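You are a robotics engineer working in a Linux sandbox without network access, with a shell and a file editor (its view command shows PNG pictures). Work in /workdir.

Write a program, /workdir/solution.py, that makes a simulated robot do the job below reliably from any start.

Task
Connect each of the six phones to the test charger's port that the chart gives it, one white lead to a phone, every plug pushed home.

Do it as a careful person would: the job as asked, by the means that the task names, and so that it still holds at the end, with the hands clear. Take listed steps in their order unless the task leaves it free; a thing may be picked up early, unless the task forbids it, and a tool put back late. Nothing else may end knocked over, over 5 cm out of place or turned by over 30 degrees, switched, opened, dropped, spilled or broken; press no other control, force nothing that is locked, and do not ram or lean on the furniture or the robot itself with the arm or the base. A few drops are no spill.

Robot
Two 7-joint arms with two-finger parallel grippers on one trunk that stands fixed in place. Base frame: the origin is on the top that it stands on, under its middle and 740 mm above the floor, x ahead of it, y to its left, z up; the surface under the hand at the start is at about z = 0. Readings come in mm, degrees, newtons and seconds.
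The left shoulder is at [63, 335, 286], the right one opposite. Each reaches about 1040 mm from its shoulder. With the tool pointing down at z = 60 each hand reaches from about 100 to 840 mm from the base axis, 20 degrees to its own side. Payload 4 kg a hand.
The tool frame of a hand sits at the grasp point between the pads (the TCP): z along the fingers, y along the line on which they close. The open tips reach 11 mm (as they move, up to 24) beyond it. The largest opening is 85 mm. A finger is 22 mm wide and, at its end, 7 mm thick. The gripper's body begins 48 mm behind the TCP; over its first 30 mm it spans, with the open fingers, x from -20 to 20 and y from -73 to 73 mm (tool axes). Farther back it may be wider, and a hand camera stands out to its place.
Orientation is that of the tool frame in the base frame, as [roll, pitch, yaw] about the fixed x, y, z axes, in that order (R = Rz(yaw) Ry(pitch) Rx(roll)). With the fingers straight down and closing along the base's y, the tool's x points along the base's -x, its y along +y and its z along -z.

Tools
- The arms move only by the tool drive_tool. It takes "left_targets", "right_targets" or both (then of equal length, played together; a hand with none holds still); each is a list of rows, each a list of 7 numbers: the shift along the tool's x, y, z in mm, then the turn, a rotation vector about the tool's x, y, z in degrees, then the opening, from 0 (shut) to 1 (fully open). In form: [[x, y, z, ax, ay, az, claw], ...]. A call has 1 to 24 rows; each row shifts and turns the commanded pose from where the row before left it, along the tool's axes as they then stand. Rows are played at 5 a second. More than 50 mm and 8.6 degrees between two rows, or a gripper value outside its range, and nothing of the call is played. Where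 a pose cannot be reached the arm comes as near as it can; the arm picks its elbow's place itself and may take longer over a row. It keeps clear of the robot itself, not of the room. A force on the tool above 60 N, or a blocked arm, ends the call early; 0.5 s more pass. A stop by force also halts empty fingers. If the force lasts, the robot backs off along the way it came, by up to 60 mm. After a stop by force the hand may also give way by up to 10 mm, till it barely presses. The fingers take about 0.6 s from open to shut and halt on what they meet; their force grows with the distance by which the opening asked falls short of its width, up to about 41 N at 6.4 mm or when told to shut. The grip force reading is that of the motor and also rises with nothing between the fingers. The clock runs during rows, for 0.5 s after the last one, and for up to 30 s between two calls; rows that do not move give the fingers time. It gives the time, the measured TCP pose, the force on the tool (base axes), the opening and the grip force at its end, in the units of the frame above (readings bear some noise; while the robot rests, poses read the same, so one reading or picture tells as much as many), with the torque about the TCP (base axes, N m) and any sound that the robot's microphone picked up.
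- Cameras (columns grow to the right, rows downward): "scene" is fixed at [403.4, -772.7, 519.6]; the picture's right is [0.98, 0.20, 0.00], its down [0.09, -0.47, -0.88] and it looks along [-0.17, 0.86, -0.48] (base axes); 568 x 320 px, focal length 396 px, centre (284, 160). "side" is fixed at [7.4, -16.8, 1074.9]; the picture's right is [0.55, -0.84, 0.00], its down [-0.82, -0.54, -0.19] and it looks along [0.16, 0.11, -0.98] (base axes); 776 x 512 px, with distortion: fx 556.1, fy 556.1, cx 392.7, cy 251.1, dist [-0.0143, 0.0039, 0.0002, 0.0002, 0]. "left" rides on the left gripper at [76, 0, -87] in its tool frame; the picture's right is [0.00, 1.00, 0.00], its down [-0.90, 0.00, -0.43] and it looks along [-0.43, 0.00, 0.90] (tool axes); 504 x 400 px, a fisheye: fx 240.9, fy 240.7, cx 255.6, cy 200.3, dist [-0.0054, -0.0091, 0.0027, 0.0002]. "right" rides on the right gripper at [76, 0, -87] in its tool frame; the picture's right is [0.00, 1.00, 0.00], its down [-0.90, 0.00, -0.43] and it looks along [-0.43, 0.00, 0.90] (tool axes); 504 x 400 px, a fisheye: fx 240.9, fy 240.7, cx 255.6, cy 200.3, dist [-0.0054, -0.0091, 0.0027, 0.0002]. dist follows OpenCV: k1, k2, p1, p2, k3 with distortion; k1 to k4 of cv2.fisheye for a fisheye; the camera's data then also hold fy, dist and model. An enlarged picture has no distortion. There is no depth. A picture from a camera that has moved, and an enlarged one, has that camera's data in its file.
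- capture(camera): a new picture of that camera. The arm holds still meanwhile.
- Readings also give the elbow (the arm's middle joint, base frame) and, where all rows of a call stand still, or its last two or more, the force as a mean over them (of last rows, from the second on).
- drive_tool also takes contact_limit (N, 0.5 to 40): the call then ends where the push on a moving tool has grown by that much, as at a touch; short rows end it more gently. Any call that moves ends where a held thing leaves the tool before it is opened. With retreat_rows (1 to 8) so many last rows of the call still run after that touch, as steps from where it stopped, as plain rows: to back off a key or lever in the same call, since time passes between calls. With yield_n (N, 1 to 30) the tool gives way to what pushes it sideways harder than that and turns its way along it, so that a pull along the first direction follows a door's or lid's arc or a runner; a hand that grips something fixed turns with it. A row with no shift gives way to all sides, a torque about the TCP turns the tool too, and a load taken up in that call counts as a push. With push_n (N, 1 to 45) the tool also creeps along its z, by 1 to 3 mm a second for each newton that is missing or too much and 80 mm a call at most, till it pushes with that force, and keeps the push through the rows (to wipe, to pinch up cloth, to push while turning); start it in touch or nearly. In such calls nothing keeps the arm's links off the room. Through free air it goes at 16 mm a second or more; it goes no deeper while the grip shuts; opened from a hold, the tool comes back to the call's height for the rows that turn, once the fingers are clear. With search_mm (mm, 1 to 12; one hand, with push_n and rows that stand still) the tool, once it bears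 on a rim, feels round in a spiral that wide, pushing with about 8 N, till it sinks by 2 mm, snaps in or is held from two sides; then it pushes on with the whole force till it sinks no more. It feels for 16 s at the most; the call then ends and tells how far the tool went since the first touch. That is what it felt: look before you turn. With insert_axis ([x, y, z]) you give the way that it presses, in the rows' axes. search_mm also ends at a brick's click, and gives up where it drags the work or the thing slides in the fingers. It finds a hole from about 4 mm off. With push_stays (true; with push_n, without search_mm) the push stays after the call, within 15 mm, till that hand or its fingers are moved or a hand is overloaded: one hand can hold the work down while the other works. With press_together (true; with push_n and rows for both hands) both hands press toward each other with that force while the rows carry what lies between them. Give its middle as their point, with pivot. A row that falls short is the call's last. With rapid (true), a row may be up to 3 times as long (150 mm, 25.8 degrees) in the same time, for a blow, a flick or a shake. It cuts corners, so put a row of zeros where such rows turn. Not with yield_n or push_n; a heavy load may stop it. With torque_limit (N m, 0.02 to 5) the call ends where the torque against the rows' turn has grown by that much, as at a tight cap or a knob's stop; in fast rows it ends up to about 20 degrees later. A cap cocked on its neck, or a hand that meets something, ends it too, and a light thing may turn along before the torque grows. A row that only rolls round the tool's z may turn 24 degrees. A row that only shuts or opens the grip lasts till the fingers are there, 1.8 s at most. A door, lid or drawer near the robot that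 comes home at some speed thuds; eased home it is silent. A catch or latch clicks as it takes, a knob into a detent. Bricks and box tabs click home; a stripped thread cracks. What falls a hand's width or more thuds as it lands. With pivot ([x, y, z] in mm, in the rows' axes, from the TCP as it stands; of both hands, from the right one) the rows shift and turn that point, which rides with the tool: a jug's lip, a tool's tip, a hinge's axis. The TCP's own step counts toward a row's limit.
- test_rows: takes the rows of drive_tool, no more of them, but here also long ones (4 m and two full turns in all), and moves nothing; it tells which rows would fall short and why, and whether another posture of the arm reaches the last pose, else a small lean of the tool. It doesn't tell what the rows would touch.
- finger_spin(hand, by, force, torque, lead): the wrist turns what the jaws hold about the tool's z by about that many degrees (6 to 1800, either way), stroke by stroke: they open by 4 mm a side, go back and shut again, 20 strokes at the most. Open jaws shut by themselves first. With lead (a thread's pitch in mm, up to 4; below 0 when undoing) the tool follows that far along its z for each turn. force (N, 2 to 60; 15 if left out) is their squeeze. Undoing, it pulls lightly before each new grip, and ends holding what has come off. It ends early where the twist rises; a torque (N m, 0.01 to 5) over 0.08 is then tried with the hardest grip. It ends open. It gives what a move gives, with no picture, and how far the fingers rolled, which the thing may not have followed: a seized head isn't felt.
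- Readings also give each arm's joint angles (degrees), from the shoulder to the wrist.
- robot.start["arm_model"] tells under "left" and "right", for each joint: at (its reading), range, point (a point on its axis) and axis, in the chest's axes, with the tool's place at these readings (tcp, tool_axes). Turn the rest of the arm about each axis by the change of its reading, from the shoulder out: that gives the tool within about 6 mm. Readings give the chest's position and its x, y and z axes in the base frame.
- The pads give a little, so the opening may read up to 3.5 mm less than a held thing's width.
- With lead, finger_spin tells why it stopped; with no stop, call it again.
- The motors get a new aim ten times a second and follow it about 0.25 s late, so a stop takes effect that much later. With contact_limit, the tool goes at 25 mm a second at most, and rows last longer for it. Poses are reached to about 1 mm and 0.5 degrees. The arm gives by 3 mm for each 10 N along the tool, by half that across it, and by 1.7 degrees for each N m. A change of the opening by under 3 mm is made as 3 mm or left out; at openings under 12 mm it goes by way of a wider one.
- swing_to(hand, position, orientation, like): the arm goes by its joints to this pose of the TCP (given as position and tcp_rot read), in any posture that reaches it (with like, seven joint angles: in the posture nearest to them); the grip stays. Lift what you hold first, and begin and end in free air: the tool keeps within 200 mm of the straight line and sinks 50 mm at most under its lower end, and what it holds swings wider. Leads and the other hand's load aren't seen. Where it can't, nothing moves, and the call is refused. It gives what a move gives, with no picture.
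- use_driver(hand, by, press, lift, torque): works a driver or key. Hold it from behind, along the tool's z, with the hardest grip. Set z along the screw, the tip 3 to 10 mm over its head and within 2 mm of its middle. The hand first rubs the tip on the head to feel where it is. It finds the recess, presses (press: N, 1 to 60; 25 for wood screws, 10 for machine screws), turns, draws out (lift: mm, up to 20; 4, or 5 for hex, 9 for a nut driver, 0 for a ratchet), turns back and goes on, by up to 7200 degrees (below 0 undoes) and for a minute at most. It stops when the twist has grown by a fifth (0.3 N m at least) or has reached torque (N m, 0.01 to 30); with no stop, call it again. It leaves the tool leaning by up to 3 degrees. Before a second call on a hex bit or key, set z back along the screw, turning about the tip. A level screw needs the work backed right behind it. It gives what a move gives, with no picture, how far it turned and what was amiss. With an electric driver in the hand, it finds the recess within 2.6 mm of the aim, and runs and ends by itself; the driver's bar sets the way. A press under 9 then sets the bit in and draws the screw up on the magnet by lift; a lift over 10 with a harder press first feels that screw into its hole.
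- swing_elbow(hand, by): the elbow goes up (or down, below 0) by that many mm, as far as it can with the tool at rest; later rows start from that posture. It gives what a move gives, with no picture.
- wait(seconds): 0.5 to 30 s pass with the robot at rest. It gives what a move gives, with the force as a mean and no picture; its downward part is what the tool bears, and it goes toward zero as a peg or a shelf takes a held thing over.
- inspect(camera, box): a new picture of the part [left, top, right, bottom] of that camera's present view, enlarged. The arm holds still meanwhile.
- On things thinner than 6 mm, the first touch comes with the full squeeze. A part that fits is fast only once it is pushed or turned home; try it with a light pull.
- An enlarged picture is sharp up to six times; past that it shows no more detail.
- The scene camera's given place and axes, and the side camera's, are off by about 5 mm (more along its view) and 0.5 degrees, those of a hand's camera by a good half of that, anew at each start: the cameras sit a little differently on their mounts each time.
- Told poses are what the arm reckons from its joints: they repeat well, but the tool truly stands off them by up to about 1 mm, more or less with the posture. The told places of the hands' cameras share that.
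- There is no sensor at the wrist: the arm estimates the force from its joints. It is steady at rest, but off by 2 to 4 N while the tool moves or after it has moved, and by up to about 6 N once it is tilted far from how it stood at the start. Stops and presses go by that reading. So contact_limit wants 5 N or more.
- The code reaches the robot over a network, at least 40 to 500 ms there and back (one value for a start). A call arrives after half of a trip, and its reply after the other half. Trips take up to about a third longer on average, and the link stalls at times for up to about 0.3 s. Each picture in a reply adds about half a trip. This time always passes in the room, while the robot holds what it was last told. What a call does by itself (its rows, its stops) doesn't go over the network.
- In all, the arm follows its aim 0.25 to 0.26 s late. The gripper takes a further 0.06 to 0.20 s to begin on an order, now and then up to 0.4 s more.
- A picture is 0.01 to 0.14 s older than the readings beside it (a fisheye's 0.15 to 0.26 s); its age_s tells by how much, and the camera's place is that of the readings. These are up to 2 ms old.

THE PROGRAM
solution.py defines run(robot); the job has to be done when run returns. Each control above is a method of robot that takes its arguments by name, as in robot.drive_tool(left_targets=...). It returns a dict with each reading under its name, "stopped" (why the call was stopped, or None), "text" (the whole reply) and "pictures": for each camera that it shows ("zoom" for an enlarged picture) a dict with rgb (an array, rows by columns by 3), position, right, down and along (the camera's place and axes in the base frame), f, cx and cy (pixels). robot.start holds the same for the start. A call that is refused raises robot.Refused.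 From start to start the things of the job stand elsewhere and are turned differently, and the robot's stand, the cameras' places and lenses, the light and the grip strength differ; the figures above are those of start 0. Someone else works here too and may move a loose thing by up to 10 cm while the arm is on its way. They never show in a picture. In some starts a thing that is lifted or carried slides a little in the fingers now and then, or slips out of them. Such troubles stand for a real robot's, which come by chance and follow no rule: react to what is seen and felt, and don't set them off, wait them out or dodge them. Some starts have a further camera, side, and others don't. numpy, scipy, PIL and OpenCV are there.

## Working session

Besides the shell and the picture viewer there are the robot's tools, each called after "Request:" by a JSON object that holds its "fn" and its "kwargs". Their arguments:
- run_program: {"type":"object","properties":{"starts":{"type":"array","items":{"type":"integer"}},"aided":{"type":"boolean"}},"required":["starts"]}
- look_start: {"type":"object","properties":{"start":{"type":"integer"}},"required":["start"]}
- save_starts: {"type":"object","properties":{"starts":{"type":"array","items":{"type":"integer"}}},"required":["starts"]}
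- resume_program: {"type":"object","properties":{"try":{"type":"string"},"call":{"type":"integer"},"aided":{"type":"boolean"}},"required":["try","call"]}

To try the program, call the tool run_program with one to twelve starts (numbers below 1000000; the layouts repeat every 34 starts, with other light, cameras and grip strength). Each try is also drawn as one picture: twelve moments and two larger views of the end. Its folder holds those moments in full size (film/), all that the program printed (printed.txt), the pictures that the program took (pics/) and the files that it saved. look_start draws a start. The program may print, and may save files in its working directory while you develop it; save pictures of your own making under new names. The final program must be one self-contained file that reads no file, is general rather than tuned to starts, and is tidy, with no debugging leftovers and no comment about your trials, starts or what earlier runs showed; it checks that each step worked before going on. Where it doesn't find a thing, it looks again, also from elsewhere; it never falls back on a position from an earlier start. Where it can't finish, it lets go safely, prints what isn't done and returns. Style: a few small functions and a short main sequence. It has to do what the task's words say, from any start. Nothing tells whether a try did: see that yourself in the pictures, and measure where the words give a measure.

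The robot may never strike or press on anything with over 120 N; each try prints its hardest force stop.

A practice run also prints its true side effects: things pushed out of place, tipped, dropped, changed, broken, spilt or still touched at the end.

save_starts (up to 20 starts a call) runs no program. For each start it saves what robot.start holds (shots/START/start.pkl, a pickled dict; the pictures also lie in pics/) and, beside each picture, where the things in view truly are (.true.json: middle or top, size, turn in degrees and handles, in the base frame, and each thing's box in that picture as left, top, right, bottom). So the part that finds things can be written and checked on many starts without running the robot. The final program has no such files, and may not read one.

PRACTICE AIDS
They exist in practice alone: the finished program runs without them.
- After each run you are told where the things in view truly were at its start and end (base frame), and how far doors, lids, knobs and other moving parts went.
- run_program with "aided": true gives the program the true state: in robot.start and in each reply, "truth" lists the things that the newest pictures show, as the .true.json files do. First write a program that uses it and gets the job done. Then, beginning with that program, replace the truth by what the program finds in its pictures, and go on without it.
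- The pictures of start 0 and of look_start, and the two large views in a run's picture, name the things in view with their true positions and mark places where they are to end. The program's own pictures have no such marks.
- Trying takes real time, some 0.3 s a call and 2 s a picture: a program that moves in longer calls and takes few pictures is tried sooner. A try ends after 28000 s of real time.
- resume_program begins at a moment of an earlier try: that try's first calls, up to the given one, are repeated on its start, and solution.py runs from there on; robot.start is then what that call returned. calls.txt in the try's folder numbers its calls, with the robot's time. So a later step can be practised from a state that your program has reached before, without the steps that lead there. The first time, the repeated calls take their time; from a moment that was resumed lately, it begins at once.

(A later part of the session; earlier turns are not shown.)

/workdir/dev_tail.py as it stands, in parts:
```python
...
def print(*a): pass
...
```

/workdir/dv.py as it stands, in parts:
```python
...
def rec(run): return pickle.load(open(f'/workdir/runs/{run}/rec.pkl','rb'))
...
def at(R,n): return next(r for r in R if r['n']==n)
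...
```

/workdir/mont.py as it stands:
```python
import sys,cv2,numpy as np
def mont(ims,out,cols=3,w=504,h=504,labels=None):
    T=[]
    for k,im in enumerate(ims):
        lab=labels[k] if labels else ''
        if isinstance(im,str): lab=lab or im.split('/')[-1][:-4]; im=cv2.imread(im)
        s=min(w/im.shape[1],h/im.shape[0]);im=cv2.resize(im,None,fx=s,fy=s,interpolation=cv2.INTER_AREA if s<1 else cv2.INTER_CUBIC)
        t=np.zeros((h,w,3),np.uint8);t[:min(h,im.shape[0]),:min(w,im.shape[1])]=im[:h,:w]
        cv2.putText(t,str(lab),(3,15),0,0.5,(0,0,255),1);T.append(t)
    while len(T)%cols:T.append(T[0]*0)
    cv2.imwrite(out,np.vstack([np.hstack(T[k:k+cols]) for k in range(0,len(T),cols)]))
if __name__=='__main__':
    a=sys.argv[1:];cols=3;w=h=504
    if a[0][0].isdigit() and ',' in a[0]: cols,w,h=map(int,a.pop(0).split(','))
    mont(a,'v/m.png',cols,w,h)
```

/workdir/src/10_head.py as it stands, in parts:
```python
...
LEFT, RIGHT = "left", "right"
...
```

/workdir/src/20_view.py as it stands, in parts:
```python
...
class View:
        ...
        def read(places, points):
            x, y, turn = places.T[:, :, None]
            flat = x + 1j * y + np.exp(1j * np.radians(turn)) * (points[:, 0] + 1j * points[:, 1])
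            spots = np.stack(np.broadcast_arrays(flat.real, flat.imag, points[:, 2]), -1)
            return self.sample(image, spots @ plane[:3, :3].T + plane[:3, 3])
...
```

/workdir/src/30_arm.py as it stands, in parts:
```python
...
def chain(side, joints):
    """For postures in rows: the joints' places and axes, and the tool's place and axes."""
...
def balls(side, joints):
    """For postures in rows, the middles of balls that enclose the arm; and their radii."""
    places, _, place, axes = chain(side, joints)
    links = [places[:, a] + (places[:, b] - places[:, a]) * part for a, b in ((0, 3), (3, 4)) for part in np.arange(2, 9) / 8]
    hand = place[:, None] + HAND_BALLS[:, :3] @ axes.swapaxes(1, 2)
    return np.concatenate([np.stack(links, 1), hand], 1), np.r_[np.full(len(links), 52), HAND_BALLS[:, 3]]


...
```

```bash
cd /workdir; cat src/50_job.py
```

```text
# ---------------------------------------------------------------- finding the way about

def calibrate(arm):
    """Corrects the place of a hand's camera, by a look at its open fingers."""
    error, fit = camera_error(arm.look([136, 140, 376, 380]), arm.tool)
    note("calibrate", arm.side, error, fit)
    if fit > 3:
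        arm.mount = shift(*error) @ arm.mount


def survey(bench):
    """Finds the phones, the charger, and which phone the chart gives each port."""
    bench.left.park()
    y = 100
    for other in (100, 0, 200, 250, 50):
        bench.right.go(pose(330, y, 300, 180, -42))
        view = bench.right.look()
        phones, phones_fit, colours = find_phones(view)
        chart_fit, chart = find_chart(view, phones)
        charger, charger_fit = find_charger(view, phones - [100, 0, 0])
        note("survey", phones, phones_fit, chart_fit, charger, charger_fit)
        middle = min(phones[1], 250)
        if abs(middle - y) < 60 and phones_fit > 1.3 and chart_fit > 0.6 and charger_fit > 1.1:
            bench.phones, bench.charger, bench.pairs = phones, charger, pair_up(chart, colours)
            return
        y = middle if abs(middle - y) >= 60 else other
    raise Trouble("the phones, the chart and the charger were not all found")


def alike(plug, other, distance, angle):
    return np.linalg.norm(plug[:2] - other[:2]) < distance and abs((plug[2] - other[2] + 180) % 360 - 180) < angle


def loose_plugs(bench, view, reach):
    """The plugs on the table near the middle of a view."""
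    x, y = view.position[:2]
    return find_plugs(view, (max(x - reach, 20), min(x + reach, bench.phones[0] + 30)), (y - reach, y + reach))


def misses(bench, plug):
    return sum(np.linalg.norm(plug[:2] - missed) < 15 for missed in bench.missed)


def search(bench):
    """The plugs on the table, from three looks; or from more, if these show none that is yet to be tried."""
    left, right, y, plugs = bench.left, bench.right, bench.phones[1], []
    for count, (arm, spot) in enumerate([
            (left, pose(280, y + 190, 260, 0)), (right, pose(230, min(y + 190, 260), 220, 90)),
            (right, pose(230, y - 190, 220, -90)), (right, pose(260, min(y, 200), 260, 0)),
            (right, pose(330, -150, 260, -90, 10)), (left, pose(300, y + 130, 260, -90, -25))]):
        if count >= 3 and any(not misses(bench, plug) for plug in plugs):
            break
        arm.other.park()
        arm.set_claw(1)
        arm.go(spot)
        plugs += [new for new in loose_plugs(bench, arm.look(), 300) if not any(alike(new, old, 12, 25) for old in plugs)]
    note("plugs", count, [plug.round() for plug in plugs])
    return plugs


# ---------------------------------------------------------------- taking a lead from the table

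# A style of grip: what speaks against it; how far ahead of the plug's middle it lies; how the hand is turned and tilted.
Style = namedtuple("Style", "penalty side ahead flip tilt skew", defaults=(0, 0, 0))
LIFTING = [Style(0, RIGHT, 14), Style(250, LEFT, -12), Style(250, LEFT, -12, 180)]
DRAGGING = [Style(900 + 3 * abs(tilt) + 2 * abs(skew), side, 0, flip, tilt, skew)
            for side in (LEFT, RIGHT) for flip, tilt, skew in grid([0, 180], [0, 20, -20, 35, -35], [0, 35, -35])]


def penalty(bench, plug, plugs):
    """What speaks against taking a lead by this plug now.

    Leads beside the charger come first, since finished cords will lie over them.  And a finished cord bows to the
    left, away from the free sockets, if the phone gets the plug that lay to the left of its twin.
    """
    cost = 400 * misses(bench, plug) + 150
    for side in (-1, 1):
        twin = np.r_[plug[:2] + 42 * side * turn("Z", plug[2])[:2, 1], plug[2]]
        if any(alike(twin, other, 8, 12) for other in plugs):
            x, y, _ = (plug + twin) / 2 - bench.charger
            return cost - 150 * (side < 0) - (x > -70) * (1000 if y > 0 else 600)
    return cost


def pick_path(plug, style):
    """Down to a plug and up again; a lead that is lifted goes on till it hangs clear of the table."""
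    grip = (shift(*plug[:2]) @ pose(0, 0, 0, plug[2] + 180) @ shift(-style.ahead)
            @ turn("ZY", style.flip + style.skew, style.tilt) @ shift(11 * np.sign(style.tilt), 0, -24.3))
    inward = np.clip([LANE, SHOULDER[style.side][1] * 0.4 + 115] - grip[:2, 3], -120, 120)
    path = [above(grip, 60), grip, above(grip, 100), within_reach(style.side, shift(*inward, 380) @ grip)]
    return path if style in LIFTING else path[:3]


def cheapest(bench, plugs, penalties, styles):
    """The plug and the style with the lowest penalties, counting also how little room they leave the arm."""
    planners = {arm.side: arm.planner(alone=True) for arm in (bench.left, bench.right)}
    ways = [(cost + style.penalty, plug, style) for plug, cost in zip(plugs, penalties) for style in styles]
    best, lowest = None, np.inf
    for cost, plug, style in sorted(ways, key=lambda way: way[0]):
        if cost < lowest:
            cost += min(planners[style.side].starts(pick_path(plug, style))[1], default=np.inf)
            best, lowest = ((plug, style), cost) if cost < lowest else (best, lowest)
    return best


def pick(arm, plug, style):
    """Takes hold of a plug and returns where it lay.  The fingers land where the table is bare, and slide up to it."""
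    arm.bench.missed.append(plug[:2])
    arm.other.park()
    arm.set_claw(AJAR)
    arm.go(*pick_path(plug, style))
    view = arm.look()
    near = [other for other in loose_plugs(arm.bench, view, 150) if alike(other, plug, 15, 25)]
    note("pick", plug, near, tuple(style), *([run_up(view, near[0], style.ahead)] if near else []))
    if not near:
        raise Trouble("the plug is no longer there")
    landing = grip = pick_path(near[0], style)[1]
    if style in LIFTING:
        arm.claw, landing = 0.26, shift(*run_up(view, near[0], style.ahead)) @ grip
    arm.drive(above(landing, 15))
    arm.drive(landing, grip, stride=8)
    arm.grasp(WIDE, THICK)
    arm.grip = np.linalg.solve(grip, shift(*near[0][:2], 4) @ turn("ZYZ", near[0][2], 90, 180))
    arm.bench.missed.pop()
    return near[0]


def drag(arm, plug):
    """Pulls a held plug over the table to where it can be lifted, and lets go."""
    ways = [way for way in grid(range(-150, 151, 50), range(-150, 151, 50), [0])
            if way.any() and plug[0] + way[0] < arm.bench.charger[0] - 70
            and arm.can_drive(shift(*way) @ arm.tool, above(shift(*way) @ arm.tool, 100))]
    best = cheapest(arm.bench, [plug + way for way in ways], [np.linalg.norm(way) / 4 for way in ways], LIFTING)
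    note("drag", best)
    if best:
        down = shift(*best[0] - plug) @ arm.tool
        arm.drive(above(arm.tool, 8), above(down, 8), above(down, 1), stride=20)
    else:
        arm.bench.missed.append(plug[:2])
    arm.set_claw(AJAR)
    arm.drive(above(arm.tool, 100))


def take_lead(bench, port, tries):
    """Leaves a lead hanging from a hand by one plug, or at least brings one within reach."""
    plugs = search(bench)
    best = cheapest(bench, plugs, [penalty(bench, plug, plugs) for plug in plugs], LIFTING + DRAGGING)
    if not best:
        raise Trouble("no lead was found within reach")
    plug, style = best
    arm = bench.left if style.side == LEFT else bench.right
    plug = pick(arm, plug, style)
    if style in LIFTING:
        arm.drive(*pick_path(plug, style)[2:])
    else:
        drag(arm, plug)


# ---------------------------------------------------------------- from hand to hand

ACROSS = shift(14, 0, 17) @ turn("YZ", -90, 180)  # a plug in the right hand, which holds it across its front
BEHIND = 23  # how far behind a plug's middle the left hand takes it
SEATED = 12  # how high a plug's middle stands over its socket when it is home
FINGERS = [196, 160, 316, 280]  # the part of a hand camera's picture that shows what lies between the fingers
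GIVING = pose(LANE, 160, 455, 90, 60) @ shift(-14, 0, -20)  # where the right hand offers a lead's first plug
FIRST_SIDE, SECOND_SIDE = (1, -1, 0), (-1, 1, 0)  # where the left hand best has its camera as it takes each plug


def seated(socket, yaw):
    """The pose in which the left hand has a plug home in a socket."""
    return socket @ pose(0, 0, SEATED + BEHIND, yaw)


def catch_spot(bench, port):
    """Where a lead's second plug hangs to be caught, and waits while the first is plugged in."""
    return shift(LANE, min(bench.phone(port)[1, 3], bench.port(port)[1, 3]) - 40, 125) @ pose(0, 0, 0, 0)


def catching(plug):
    """The right hand's pose on a hanging plug; it comes from the right."""
    return plug @ turn("Z", 90) @ np.linalg.inv(ACROSS)


def hanging(bench, port, yaw):
    """The left hand's pose in which its lead hangs down to be caught."""
    return within_reach(LEFT, catch_spot(bench, port) @ turn("Z", -yaw) @ shift(40, 0, -345))


def overlap(hand, plug):
    """How far a hand's fingertips reach beyond a plug's middle, toward its tip."""
    return (grid([-11, 11], [-14, 14], [24], [1]) @ np.linalg.solve(plug, hand).T)[:, 2].max()


def askew(arm):
    """Whether the left hand holds its plug too badly to push it home."""
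    x, _, depth = arm.grip[:3, 3]
    return abs(x) > 4.5 or depth > BEHIND + 5 or abs(arm.grip[0, 2]) > 0.18 or abs(arm.read("opening") - WIDE) > 0.9


def take_over(bench, side, *then):
    """The left hand takes the right hand's plug from behind, across its width; the cord slips in between its fingers."""
    def approach(offsets):
        offsets = np.maximum(offsets, [-99, -99, -99, -99, -8, -180])  # the cameras must not meet
        hand = facing(moved(frame, offsets), side) @ shift(z=-BEHIND)
        hand = hand @ shift(z=min(2 - overlap(hand, frame), 0))
        path = [hand @ shift(x, 0, z) for x, z in ((25, -70), (25, -20), (12, -6), (0, 0))]
        left.go(path[0], hand, *then)
        return path

    left, right = bench.left, bench.right
    frame, opening = right.tool @ ACROSS, right.read("opening")
    twist, doubt = 90 * (opening < THICK + 2.5), 55 * (opening > WIDE + 0.7)
    left.set_claw(AJAR)
    approach([0, 0, 0, 0, 0, twist])
    offsets, fit = locate_plug([left.look(FINGERS), right.look(FINGERS)], frame, (11, 1.5, 12, 2, 40, doubt), twist)
    note("held by right", opening, offsets, fit)
    if fit < 0.45:
        offsets = [0, 0, 0, 0, 0, twist]
    left.drive(*approach(offsets)[1:], stride=20)
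    left.grasp()
    plug = np.linalg.solve(left.tool, moved(frame, offsets))
    left.grip = shift(plug[0, 3], 0, plug[2, 3]) @ turn("Y", np.degrees(np.arcsin(plug[0, 2])))
    right.set_claw(AJAR)


def pass_first_plug(bench, port, tries):
    if not np.allclose(bench.right.tool, GIVING, atol=10):
        bench.left.park()
        bench.right.go(GIVING, GIVING @ shift(z=-90))
    take_over(bench, FIRST_SIDE)
    bench.right.let_go(90)


def pass_second_plug(bench, port, tries):
    home = seated(bench.port(port), 180)
    take_over(bench, SECOND_SIDE, above(home, 70), home, within_reach(LEFT, above(home, 120)))
    bench.right.let_go(180)


def pass_back(bench, port, tries):
    """The right hand takes the left hand's plug crosswise, so that it can hand it over straight."""
    left, right = bench.left, bench.right
    if right.holds:
        left.drive(shift(-60, 0, 60) @ seated(bench.phone(port), 0), hanging(bench, port, 0))
        right.let_go(180)
    if bench.plugged[port]:
        take, side = catching(catch_spot(bench, port)), SECOND_SIDE
    elif abs(left.grip[0, 2]) > 0.9:
        take, side = pose(LANE, 140, 400, 90, 60) @ turn("Z", -90), (0, 0, 1)
    else:
        take, side = GIVING, FIRST_SIDE
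    plug = facing(take @ ACROSS @ turn("Z", 90), side)
    hold = plug @ np.linalg.inv(left.grip)
    if bench.plugged[port]:
        left.drive(above(seated(bench.port(port), 180), 70), hold)
    else:
        right.park()
        left.go(hold, hold @ shift(z=-70))
    take = take @ shift(-np.clip(overlap(hold, plug) + 1, 0, 5))
    right.set_claw(AJAR)
    right.go(take @ shift(z=-110), take)
    right.drive(take @ shift(z=-40), take, stride=20)
    right.grasp()
    left.let_go(70)


def catch_second_plug(bench, port, tries):
    """Lets the lead hang from the left hand, and takes its lower plug with the right."""
    left, right, spot = bench.left, bench.right, catch_spot(bench, port)
    home, grip = seated(bench.phone(port), 0), catching(spot)
    looks = [grip @ shift(45, 60, -60), grip @ shift(10, 0, -55)]
    right.go(pose(LANE + 60, min(spot[1, 3], 160) - 200, 260, 90, 90), *looks, grip, grip @ shift(z=-180))
    left.go(hanging(bench, port, (0, 60, -60)[tries % 3]), shift(-60, 0, 60) @ home, above(home, 30), home)
    right.claw, views = 1, []
    for look, settling in zip(looks, (4, 0.5)):
        right.drive(look)
        bench.call("wait", seconds=settling)
        views.append(right.look([156, 120, 356, 320]))
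    offsets, fit = locate_plug(views, spot, (22, 35, 18, 15, 15, 90), count=20000)
    if fit < 0.6 or abs(offsets[3:5]).max() > 14:
        offsets, fit = locate_plug(views, spot, (35, 45, 40, 70, 70, 90), count=150000)
    note("hanging at", offsets, fit)
    if fit < 0.5:
        right.drive(looks[1] @ shift(z=-60))
        raise Trouble("the hanging plug was not seen")
    upright = catching(moved(spot, [*offsets[:3], 0, 0, 0]))
    grip = catching(moved(spot, [*offsets[:3], *np.clip(offsets[3:5], [-35, -45], [8, 45]), 0]))
    if not right.can_drive(grip @ shift(z=-45), grip, upright):
        grip = upright
    right.claw = AJAR
    right.drive(grip @ shift(z=-45), grip, stride=20)
    right.grasp()
    right.drive(upright)


# ---------------------------------------------------------------- plugging in

NUDGES = [(0, 0), (1.3, 0.4), (-1.3, -0.4), (0, 0), (0, 0.7), (0, -0.7)]  # from one try to the next


def touch(arm, home):
    """Lowers the plug till it bears on something; returns how high over home the hand then is."""
    arm.drive(above(home, TIP - 6), contact_limit=6, may_stop=True)
    return arm.tool[2, 3] - home[2, 3]


def aim(arm, socket, yaw):
    """The pose that puts the held plug home, from a look at both, and a touch beside the socket for the plug's length."""
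    def home(depth, y=0):
        arm.grip = find_held(view, tool, depth)
        if askew(arm):
            raise Trouble("the plug sits askew in the fingers")
        return socket @ pose(0, y, SEATED, yaw) @ np.linalg.inv(arm.grip)

    arm.drive(above(seated(socket, yaw), 30))
    view, tool = arm.look([214, 178, 298, 262]), arm.tool
    seen, fit = find_socket(view, socket, 12)
    note("socket", seen[:3, 3], fit)
    socket = seen if fit > 0.6 else socket
    beside = home(arm.grip[2, 3], -15)
    arm.drive(above(beside, TIP + 8))
    there = home(arm.grip[2, 3] + touch(arm, beside) - TIP)
    arm.drive(above(arm.tool, 2), shift(*12 * socket[:3, 1]) @ above(there, TIP + 2), stride=10)  # brushes cords aside
    if fit <= 0.6:
        raise Trouble("the socket was not seen")
    return there


def push_home(arm, home):
    """Sets the plug on its socket and pushes ever harder till it snaps in; less hard if its tip is not in the mouth."""
    snaps = arm.bench.sounds.count("snap")
    arm.drive(above(home, TIP + 2), stride=10)
    arm.drive(above(home, TIP + 2))
    touch(arm, home)
    note("touch", (np.linalg.inv(home) @ arm.tool)[:3, 3])
    for force in (14, 20, 26, 32, 38):
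        if force > 26 and arm.tool[2, 3] - home[2, 3] > TIP - 1.8:
            break
        arm.drive(*[arm.tool] * 4, push_n=force, may_stop=True)
        note("pushed", force, (np.linalg.inv(home) @ arm.tool)[:3, 3])
        if arm.bench.sounds.count("snap") > snaps:
            return
    snap(arm)
    raise Trouble("the plug did not go home")


def plug_in(bench, port, socket, yaw, tries):
    """Pushes the left hand's plug home, and lets go of it."""
    left = bench.left
    try:
        home = shift(*NUDGES[tries % len(NUDGES)]) @ aim(left, socket, yaw)
        push_home(left, home)
    except Trouble:
        left.drive(above(left.tool, 25))
        raise
    bench.plugged[port] += 1
    left.set_claw(AJAR)
    left.drive(above(home, 30), within_reach(LEFT, above(home, 120)))


def plug_phone(bench, port, tries):
    bench.left.drive(shift(-60, 0, 60) @ seated(bench.phone(port), 0))
    plug_in(bench, port, bench.phone(port), 0, tries)


def plug_charger(bench, port, tries):
    left = bench.left
    left.drive(above(seated(bench.port(port), 180), 70))
    charger, fit = find_charger(left.look(), bench.charger)
    note("charger", charger, fit)
    if fit > 1.2 and not alike(charger, bench.charger, 12, 5):
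        bench.charger = charger
        left.drive(above(seated(bench.port(port), 180), 70))
    plug_in(bench, port, bench.port(port), 180, tries)
    overview(bench)


# ---------------------------------------------------------------- the job

def next_step(bench, port, history):
    """The step that follows from what the hands hold."""
    left, right, plugged = bench.left.holds, bench.right.holds, bench.plugged[port]
    if left:
        step = plug_charger if plugged else plug_phone if right else catch_second_plug
        return pass_back if askew(bench.left) or history[-3:] == [step] * 3 else step
    if right:
        return pass_second_plug if plugged else pass_first_plug
    if plugged:
        raise Trouble("the second plug was lost")
    return take_lead


def recover(bench):
    """After a failed step: opens the empty hands, and backs them off the table and the other hand."""
    bench.call("wait", seconds=1)
    for arm in (bench.left, bench.right):
        if not arm.holds:
            arm.set_claw(AJAR)
            if min(arm.tool[2, 3], np.linalg.norm(arm.tool[:3, 3] - arm.other.tool[:3, 3])) < 60:
                arm.let_go(70)


def connect(bench, port):
    history = []
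    while bench.plugged[port] < 2:
        if len(history) == 30:
            raise Trouble("too many steps failed")
        step = next_step(bench, port, history)
        note("---", port + 1, step.__name__)
        try:
            step(bench, port, history.count(step))
        except (Trouble, bench.robot.Refused) as trouble:
            print(f"Port {port + 1}: {trouble}")
            note("TROUBLE", port + 1, step.__name__, trouble)
            recover(bench)
        history.append(step)


def clear(arm):
    """Puts down what a hand still holds, and takes the hand away."""
    with suppress(Trouble, arm.bench.robot.Refused):
        if arm.holds:
            x, y, z = arm.tool[:3, 3]
            down = shift(LANE - x, 0, 70 - z) @ arm.tool
            arm.drive(*[goal for goal in (above(down, z - 70), down) if arm.can_drive(goal)])
            arm.set_claw(AJAR)
            arm.drive(above(arm.tool, 100))
        arm.park()


def run(robot):
    bench = Bench(robot)
    try:
        calibrate(bench.left)
        calibrate(bench.right)
        survey(bench)
        note(save_state(bench, 0))
        for port in sorted(range(6), key=lambda port: -catch_spot(bench, port)[1, 3]):
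            connect(bench, port)
    except (Trouble, robot.Refused) as trouble:
        print(f"Giving up: {trouble}")
        note("GIVING UP", trouble)
    clear(bench.left)
    clear(bench.right)
    unfinished = [port + 1 for port in range(6) if bench.plugged[port] < 2]
    print(f"Not connected: ports {unfinished}" if unfinished else "All twelve plugs snapped home.")
    if "pop" in bench.sounds:
        print("A plug was heard to come out again, and has not been put back.")
    note("FINISHED", bench.plugged, bench.sounds.count("pop"))
```

```bash
cd /workdir; cat dev_tail.py dv.py lg.sh a4.py c1.py build.py; ls runs | tail -20
```

```text
# ---- dev only
import traceback, pickle, time, os
np.set_printoptions(precision=1, suppress=True, linewidth=200)
LOG = open('log.txt', 'w', buffering=1); CLOCK = [0, 0]; T0 = time.time(); REC = []
def fmt(a):
    if isinstance(a, (float, np.floating)): return f'{a:.2f}'
    if isinstance(a, np.ndarray): return '[' + ' '.join(f'{v:.1f}' if abs(v) > 1.5 else f'{v:.2f}' for v in a.ravel()) + ']'
    if isinstance(a, (list, tuple)): return '(' + ' '.join(map(fmt, a)) + ')'
    return str(a)
def note(*a): LOG.write(f'{CLOCK[1]:3d} {CLOCK[0]:5.0f} ' + ' '.join(map(fmt, a)) + '\n')
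def print(*a): pass
def snap(arm):
    if SNAPS: arm.look([206, 180, 306, 280])
def overview(bench):
    if SNAPS and 'side' in bench.robot.start['pictures']: bench.robot.capture(camera='side')
class Proxy:
    def __init__(s, r): s.r = r; s.start = r.start; s.Refused = r.Refused
    def __getattr__(s, name):
        def f(**k):
            CLOCK[1] += 1
            try: r = getattr(s.r, name)(**k)
            except s.Refused as e:
                note('  REFUSED', name, str(e)[:60], *([np.array(REC[-1][k['hand']+'_joint angles']) if REC and 'left_position' in REC[-1] else '', np.array(k['like']), np.array(k['position'])] if 'like' in k else [])); CLOCK[1] -= 1; raise
            CLOCK[0] = r.get('clock', CLOCK[0])
            REC.append(dict(n=CLOCK[1], name=name, args=k, real=time.time() - T0, **{a: b for a, b in r.items() if a not in ('pictures', 'arm_model')}))
            heard = [l for l in r['text'].split('\n') if 'heard' in l]
            if r['stopped'] and not ('contact_limit' in k or 'push_n' in k) or heard: note('  !', name, r['stopped'] if 'push_n' not in k else '', *heard)
            if name == 'swing_to':
                d = abs(np.array(r[k['hand'] + '_joint angles']) - k['like']).max()
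                if d > 30: note('  swing off like', d, np.array(k['like']), np.array(r[k['hand'] + '_joint angles']))
            if CLOCK[1] % 10 == 0: pickle.dump(REC, open('rec.pkl', 'wb'))
            return r
        return f
def save_state(bench, tag):
    pickle.dump(dict(phones=bench.phones, charger=bench.charger, pairs=bench.pairs, mounts=(bench.left.mount, bench.right.mount)), open('state.pkl', 'wb'))
def resumed(robot, path, claws=(0, 0)):
    st = pickle.load(open(path, 'rb'))
    robot.start = dict(robot.start, pictures=pickle.load(open('/workdir/shots/0/start.pkl', 'rb'))['pictures'])
    b = Bench(robot); b.phones, b.charger, b.pairs = st['phones'], st['charger'], st['pairs']
    b.left.mount, b.right.mount = st['mounts']; b.left.claw, b.right.claw = claws
    return b
_run = run
def run(robot):
    p = Proxy(robot)
    try: (DEV or _run)(p)
    except Exception: note(traceback.format_exc(limit=-4))
    note('END real', time.time() - T0); pickle.dump(REC, open('rec.pkl', 'wb'))
import glob,pickle,time,sys,json
exec(''.join(open(f).read() for f in sorted(glob.glob('/workdir/src/*.py'))))
from lib0 import loadpic
np.set_printoptions(precision=2,suppress=True,linewidth=200)
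def note(*a): print(*a)
def rec(run): return pickle.load(open(f'/workdir/runs/{run}/rec.pkl','rb'))
def toolof(r,h): return shift(*r[h+'_position'])@turn('xyz',*r[h+'_tcp_rot'])
def camof(p):
    c=np.eye(4);c[:3]=np.column_stack([p[k] for k in('right','down','along','position')]);return c
def told(run):
    s=int(run.split('start')[1]);out={}
    st=pickle.load(open(f'/workdir/shots/{s}/start.pkl','rb')) if s<34 else None
    for h in(LEFT,RIGHT):
        if st: out[h]=np.linalg.solve(toolof(st,h),camof(st['pictures'][h]))
    return out
def mounts(run):
    try: return dict(zip((LEFT,RIGHT),pickle.load(open(f'/workdir/runs/{run}/state.pkl','rb'))['mounts']))
    except Exception: return told(run)
def shots(run,want=None):
    files=sorted(f[:-4] for f in glob.glob(f'/workdir/runs/{run}/pics/*.png') if '/000_' not in f);out=[];last=None;M=mounts(run);k=-1
    for r in rec(run):
        if 'left_position' in r: last=r
        if r['name'] in('capture','inspect') and k+1<len(files):
            k+=1
            if last is None: continue
            h=r['args']['camera'];T={a:toolof(last,a) for a in(LEFT,RIGHT)}
            if want is not None and not(want(r) if callable(want) else r['n'] in want): continue
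            p=loadpic(files[k]);v=View(p,T[h]@M[h] if h in T else camof(p));v.file=files[k]+'.png';v.cam=h;v.T=T;v.r=r;v.last=last;v.run=run;out.append(v)
    return out
def draw(v,pts,col=(0,255,255),im=None):
    im=v.picture['rgb'][...,::-1].copy() if im is None else im
    for q in v.pixel(np.array(pts,float)): cv2.circle(im,tuple(int(round(x)) for x in q),2,col,-1)
    return im
def boxpts(F,w=6.5,t=4): return (grid([-t,t],[-w,w],[-12,12])@F[:3,:3].T+F[:3,3])
from mont import mont
def logn(run,word):
    return [(int(l.split()[0]),l.strip()) for l in open(f'/workdir/runs/{run}/log.txt') if word in l and l.split()[0].isdigit()]
def at(R,n): return next(r for r in R if r['n']==n)
def tplugs(r): return [t for t in r.get('truth') or [] if 'plug' in t['name']]
def tleads(r): return [t for t in r.get('truth') or [] if 'plug' not in t['name']]
def nearest(r,p): return min(tplugs(r),key=lambda t:np.linalg.norm(np.array(t['centre'])-p[:3]))
# lg.sh run [first_line] : compact log
grep -v -E "^    |^  File|Traceback|^$" /workdir/runs/$1/log.txt | tail -n +${2:-1} | sed 's/it sank and bears again, or is held from two sides/sank/; s/; the commanded pose is now the measured one//; s/stopped in row/row/; s/<run_path>.//; s/drive_tool //' | cut -c1-${3:-150}
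exec(open('dv.py').read())
ims=[];labs=[]
for a in sys.argv[2:]:
    s,ns=a.split(':');run=sys.argv[1]+'_start'+s;ns=list(map(int,ns.split(',')))
    for v in shots(run,ns): ims.append(v.file);labs.append(f'{s}:{v.r["n"]} Lyaw {np.degrees(np.arctan2(*v.T["left"][1::-1,0])):.0f}')
mont(ims,'v/m.png',4,330,330,labs)
exec(open('dv.py').read())
import re,collections
def nums(l): return [float(x) for x in re.findall(r'-?\d+\.?\d*',l)]
def attempts(tag):
    out=[]
    for f in sorted(glob.glob(f'runs/{tag}_start*/log.txt')):
        run=f.split('/')[1];a=None
        for l in open(f):
            w=l.split()
            if len(w)<3 or not w[0].isdigit(): continue
            n=int(w[0]);rest=' '.join(w[3:])
            if w[2]=='---':
                a=None
                if w[4].startswith('plug_'): a=dict(run=run,n=n,port=int(w[3]),kind=w[4][5],held=[],push=[],ok=False,why='');out.append(a)
            elif a is None: continue
            elif w[2]=='socket': a['socket']=nums(rest);a['look']=n
            elif w[2]=='held': a['held'].append(nums(rest))
            elif w[2]=='touch': a['touch']=nums(rest);a['tn']=n
            elif w[2]=='pushed': a['push'].append(nums(rest));a['pn']=n
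            elif 'snap' in l: a['ok']=True
            elif w[2]=='TROUBLE': a['why']=' '.join(w[5:])[-12:]
    return out
if __name__=='__main__':
    A=attempts(sys.argv[1])
    for k in 'pc':
        B=[a for a in A if a['kind']==k and 'touch' in a];ok=[a for a in B if a['ok']]
        print(k,len(ok),'/',len(B),'force',sorted(collections.Counter(a['push'][-1][0] for a in ok).items()))
        for nm,X in(('touch',[a['touch'] for a in ok]),('home',[a['push'][-1][1:] for a in ok]),('held',[a['held'][-1] for a in ok])): print('  ',nm,np.mean(X,0),np.std(X,0))
    for a in A:
        if not a['ok']: print(a['run'][9:],a['n'],a['kind'],a['port'],a['why'][-6:],'held',*a['held'][-1:],'touch',a.get('touch'),' '.join(f'{p[1]:.1f},{p[2]:.1f},{-p[3]:.1f}' for p in a['push']))
import sys,glob,re
code=''.join(open(f).read() for f in sorted(glob.glob('/workdir/src/*.py')))
if sys.argv[1]=='final':
    code=''.join(l for l in code.splitlines(True) if not re.match(r'\s*(note|snap|overview)\(',l))
else:
    code+=f'\nSNAPS={"nosnap" not in sys.argv};DEV=None\n'+open('/workdir/dev_tail.py').read()
    for a in sys.argv[2:]:
        if a.endswith('.py'): code+=open(a).read()
compile(code,'s','exec');open('/workdir/solution.py','w').write(code);print(len(code.splitlines()),'lines')
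020_start14
020_start15
020_start16
020_start17
020_start2
020_start3
020_start7
020_start9
021_start0
021_start10
021_start11
021_start12
021_start13
021_start15
021_start18
021_start2
021_start25
021_start3
021_start7
021_start9
```

View /workdir/v/m.png

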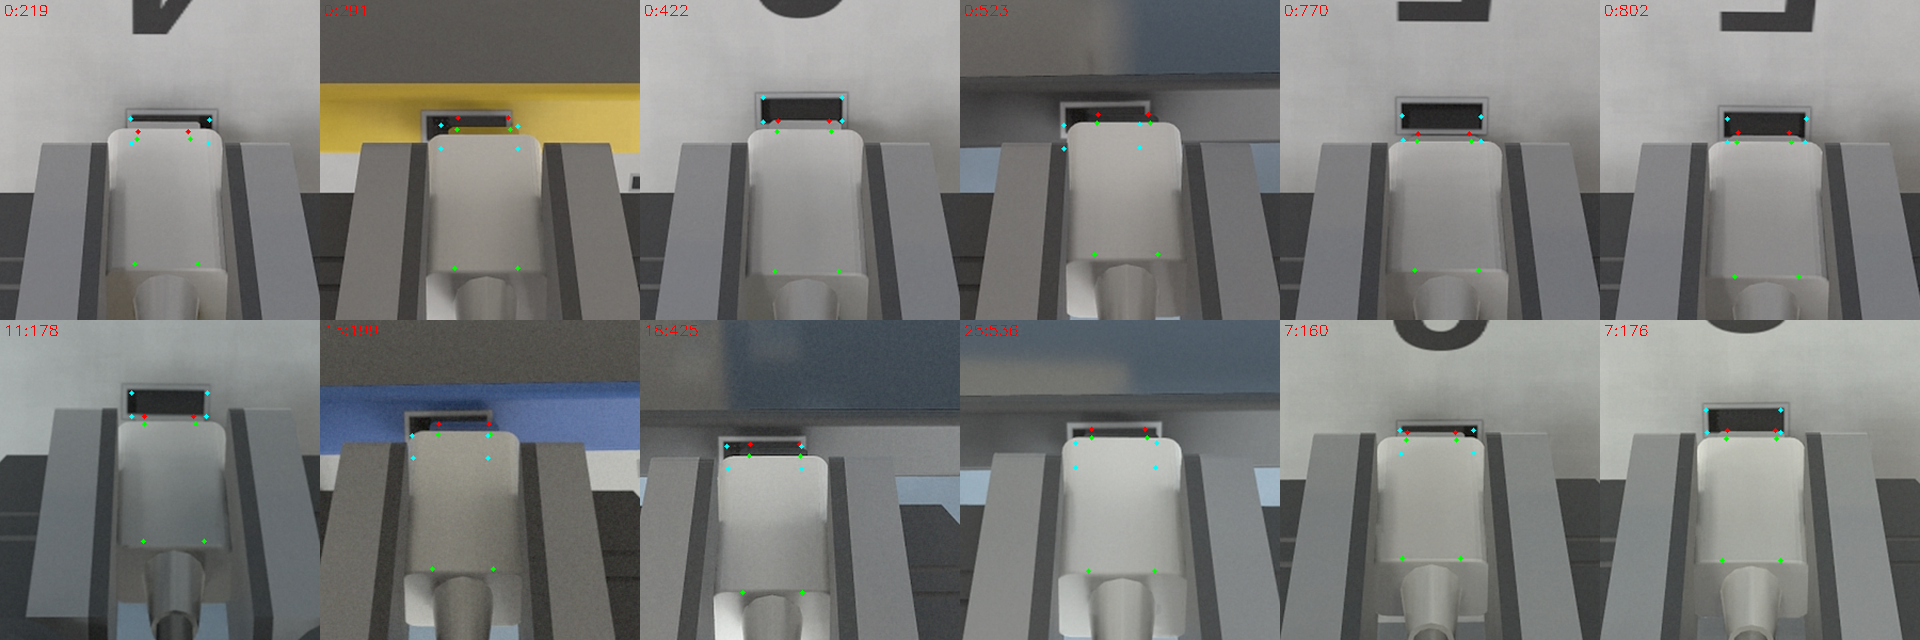

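```bash
cd /workdir; python3 c1.py 021 | cut -c1-190
```

```text
p 57 / 70 force [(14.0, 14), (20.0, 29), (26.0, 14)]
   touch [ 0.25  0.06 -5.66] [0.45 0.42 0.66]
   home [ 1.26  0.04 -0.65] [0.64 0.36 0.41]
   held [23.76  0.87  2.06  1.29] [0.97 1.1  2.25 0.09]
c 55 / 67 force [(14.0, 21), (20.0, 23), (26.0, 11)]
   touch [-0.19 -0.23 -5.33] [0.43 0.43 0.68]
   home [-0.16 -0.21 -0.83] [0.39 0.41 0.51]
   held [22.46  0.52 -0.59  1.04] [0.77 0.87 1.24 0.09]
0 219 c 4 o home held [23.38, 0.16, -1.67, 0.81] touch [-0.72, -0.43, -6.3] -0.5,-0.3,6.2 -0.6,-0.4,6.2 -0.9,-0.5,5.9
0 291 p 3 o home held [24.28, 0.12, 3.04, 1.2] touch [-0.41, 0.38, -6.7] 0.6,0.1,7.0 0.4,0.3,7.0 1.1,0.3,6.5
0 406 c 6 o home held [22.71, 0.75, -0.59, 0.81] touch [-0.2, -0.17, -6.5] -0.3,-0.2,6.4 -0.2,-0.3,6.4 -0.3,-0.4,6.3
0 422 c 6 o home held [22.18, 1.2, 2.22, 0.98] touch [-0.62, -0.12, -7.1] -0.8,-0.1,7.1 -0.8,-0.2,7.1 -1.3,-0.4,6.7
0 438 c 6 o home held [21.98, 1.16, 3.7, 1.05] touch [-1.39, 0.35, -6.2] -1.5,0.3,6.2 -1.5,0.3,6.1 -1.6,0.4,6.0
0 523 p 5 o home held [25.08, 0.72, 0.96, 1.4] touch [0.08, 0.24, -7.1] 0.9,1.0,7.4 1.5,1.7,7.2 1.7,1.8,7.0
0 538 p 5 o home held [24.8, 0.69, 2.41, 1.37] touch [0.3, 0.07, -6.4] 0.4,0.4,6.5 1.2,1.1,6.6 1.1,1.3,6.5
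0 553 p 5 o home held [24.9, 0.58, 2.67, 1.41] touch [0.37, 0.62, -6.2] 0.4,0.6,6.2 0.7,1.2,6.2 1.5,1.1,6.1
0 599 p 5 o home held [22.39, 1.24, 0.11, 1.4] touch [-0.25, 0.39, -6.7] 0.8,1.4,7.2 1.9,1.3,7.0 2.0,1.3,6.9
0 614 p 5 o home held [22.27, 1.46, 1.41, 1.34] touch [0.3, 0.27, -6.5] 0.8,0.5,6.6 0.7,0.9,6.6 0.9,1.0,6.5
0 629 p 5 o home held [22.15, 1.71, 2.96, 1.25] touch [0.78, -0.49, -7.0] 0.5,-0.1,7.1 0.3,0.9,6.9 1.2,0.9,7.2
0 699 p 5 o home held [24.08, 1.72, 0.67, 1.38] touch [0.54, 0.22, -6.4] 1.0,0.3,6.4 1.7,0.5,6.4 2.0,0.7,6.3
0 714 p 5 o home held [23.94, 1.87, 2.63, 1.34] touch [0.16, 0.39, -6.7] 0.9,1.2,6.9 0.7,1.3,6.9 1.2,1.2,6.7
0 750 c 5 ingers held [27.7, 4.95, 14.26, 0.97] touch None 
0 770 c 5 o home held [22.11, 0.54, -1.22, 0.81] touch [0.07, -0.06, -6.9] 0.2,-0.1,6.9 0.2,-0.1,6.9 0.1,-0.2,6.8
0 786 c 5 o home held [22.0, 0.4, -0.67, 0.92] touch [-0.75, -0.63, -6.2] -0.6,-0.5,6.1 -0.7,-0.6,6.1 -0.7,-0.5,6.1
0 802 c 5 o home held [21.4, 0.68, 0.26, 0.89] touch [-0.43, -0.01, -7.0] -0.4,-0.1,7.0 -0.4,-0.1,7.0 -0.7,-0.1,6.8
11 157 c 2 ingers held [22.67, 9.24, -7.67, 0.83] touch None 
11 178 c 2 o home held [22.11, -1.18, -0.11, 0.89] touch [-0.83, -0.2, -6.9] -0.8,-0.2,6.9 -0.9,-0.2,6.8 -1.2,-0.3,6.5
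13 397 c 6 ingers held [16.08, 5.39, -2.93, 1.28] touch None 
13 419 c 6 t seen held [20.4, 3.67, -1.3, 1.13] touch None 
13 428 c 6 ingers held [14.2, 7.69, -3.56, 1.38] touch None 
15 199 p 4 o home held [23.12, 0.14, 3.33, 1.27] touch [-0.1, 0.6, -6.9] 1.4,0.6,7.2 1.8,0.9,7.2 1.8,1.3,7.1
18 425 p 5 o home held [23.96, -1.47, 3.3, 1.14] touch [0.0, 0.35, -7.1] -0.1,0.9,7.0 0.1,0.8,7.0 0.3,0.9,6.9
2 453 p 5 o home held [22.49, 1.36, -2.33, 1.36] touch [0.24, -0.36, -6.0] 1.0,0.5,5.9 1.2,0.7,5.9 1.3,0.6,5.9
25 302 p 3 ingers held [23.0, 5.61, -1.04, 1.11] touch None 
25 536 p 5 o home held [21.79, 2.5, -0.11, 1.37] touch [0.45, 0.08, -6.0] 2.1,0.3,6.2 2.1,0.3,6.2 2.1,0.3,6.2
7 160 c 2 o home held [22.4, -0.58, -0.19, 1.14] touch [0.62, -0.59, -6.7] 0.6,-0.7,6.7 0.6,-0.7,6.6 0.5,-0.8,6.5
7 176 c 2 o home held [22.01, -0.31, 0.74, 1.13] touch [-0.51, 0.62, -7.1] -0.5,0.5,7.1 -0.5,0.5,7.1 -0.6,0.4,7.0
7 268 c 4 o home held [23.99, 2.39, 0.3, 1.22] touch [-0.09, -0.71, -6.6] -0.2,-0.7,6.6 -0.6,-0.9,6.5 -2.2,-0.7,5.8
7 284 c 4 o home held [23.15, 3.23, 7.11, 1.24] touch [-0.8, 0.69, -6.8] -0.7,-0.6,4.5 -1.1,-0.6,4.3 -2.7,-0.3,3.0 -3.7,-0.7,2.4 -6.9,-0.7,-0.9
7 302 c 4 ingers held [23.15, 7.79, -4.93, 0.72] touch None 
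```

```bash
cd /workdir; for s in 0 9 11 25 2 13 10 12; do echo "== $s"; grep -n -B3 "blocked" runs/021_start$s/log.txt | grep -v TROUBLE | cut -c1-170 | head -14; done
```

```text
== 0
294-678  1293 --- 5 catch_second_plug
295-686  1308 hanging at [12.6 4.4 -2.0 23.3 20.7 12.6] 0.72
296:687  1318   ! drive_tool stopped in row 6 (right hand): the arm was blocked (forearm on something outside); the commanded pose is now the measured one
== 9
99-256   685 closed left [12.8]
100-258   689 --- 3 catch_second_plug
101-266   713 hanging at [-4.0 -10.8 -2.3 10.6 9.3 42.2] 0.77
102:267   716   ! drive_tool stopped in row 4 (right hand): the arm was blocked (forearm on something outside); the commanded pose is now the measured one
== 11
96-237   612 closed left [12.8]
97-239   615 --- 4 catch_second_plug
98-248   644 hanging at [-9.9 -0.66 2.7 8.9 3.2 20.5] 0.69
99:249   647   ! drive_tool stopped in row 4 (right hand): the arm was blocked (forearm on something outside); the commanded pose is now the measured one
101-250   648 --- 4 catch_second_plug
102-258   666 hanging at [-6.8 -0.27 3.6 7.7 -4.2 -36.2] 0.74
103:259   670   ! drive_tool stopped in row 4 (right hand): the arm was blocked (forearm on something outside); the commanded pose is now the measured one
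105-260   672 --- 4 catch_second_plug
106-268   692 hanging at [-7.2 -1.41 4.3 7.9 -4.3 -38.1] 0.74
107:269   695   ! drive_tool stopped in row 4 (right hand): the arm was blocked (forearm on something outside); the commanded pose is now the measured one
== 25
117-324   763 closed left [12.7]
118-326   765 --- 3 catch_second_plug
119-334   784 hanging at [-10.5 -10.4 -5.5 10.3 6.5 -12.2] 0.84
120:335   786   ! drive_tool stopped in row 4 (right hand): the arm was blocked (forearm on something outside); the commanded pose is now the measured one
== 2
== 13
== 10
== 12
```

```bash
cd /workdir; cat > d1.py <<'E'
exec(open('dv.py').read())
for s,n in((0,687),(9,267),(11,249),(11,259),(25,335)):
    R=rec(f'021_start{s}');r=at(R,n);q=np.array(r['right_joint angles'])
    pl,_,t,_=chain(RIGHT,q[None]);print(s,n,'q',q,'elbow',pl[0,3].round(),'wrist',pl[0,5].round(),'tcp',t[0].round(), 'rot',r['right_tcp_rot'])
    m,rad=balls(RIGHT,q[None]);k=(m[0,:,2]-rad).argmin();print('  lowest',k,m[0,k].round(),(m[0,k,2]-rad[k]).round())
E
python3 d1.py; python3 - <<'E'
import json,glob
for s in (0,9,11,25):
    f=glob.glob(f'/workdir/runs/021_start{s}/*')
    print([x.split('/')[-1] for x in f])
    break
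E
```

```text
0 687 q [-86.1  96.6 -47.1 117.1  -3.6  60.3 155.9] elbow [  88. -752.  238.] wrist [ 282. -574.   65.] tcp [ 283. -267.  103.] rot [70.8, -68.1, -162.4]
  lowest 14 [ 282. -520.   71.] 24.0
9 267 q [-74.1 106.3 -43.4 130.2 -11.1  33.2 157.4] elbow [ 171. -724.  168.] wrist [ 263. -444.   57.] tcp [ 265. -137.   98.] rot [49.3, -78.2, -140.2]
  lowest 14 [ 263. -390.   65.] 18.0
11 249 q [ 24.7  85.1 -23.8 123.1  59.8 -89.7  38.5] elbow [ 441. -160.  322.] wrist [ 260. -126.   67.] tcp [258. 181. 107.] rot [24.3, -81.8, -114.2]
  lowest 14 [260. -72.  74.] 27.0
11 259 q [ 23.3  83.9 -25.6 124.7  58.7 -87.2  32.8] elbow [ 444. -169.  331.] wrist [ 260. -127.   80.] tcp [258. 180. 113.] rot [-27.3, -83.1, -62.3]
  lowest 14 [259. -73.  86.] 39.0
25 335 q [ 37.6  82.  -22.8 112.4  48.  -90.2  31.6] elbow [390. -81. 345.] wrist [257. -41.  62.] tcp [258. 265. 106.] rot [38.2, -79.6, -128.9]
  lowest 14 [257.  13.  70.] 23.0
['state.pkl', 'log.txt', 'film', 'calls.txt', 'solution.py', 'rec.pkl', 'printed.txt', 'pics', 'film.png']
```

```bash
cd /workdir; ls runs/021_start11/film; python3 - <<'E'
from mont import mont
import glob
mont([f'shots/{s}/pics/000_scene.png' for s in (0,9,11,25)],'v/m.png',2,800,450,['0','9','11','25'])
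E
```

```text
00_0s.png
01_71s.png
02_114s.png
03_169s.png
04_249s.png
05_370s.png
06_514s.png
07_712s.png
08_989s.png
09_1157s.png
10_1352s.png
11_1572s.png
```

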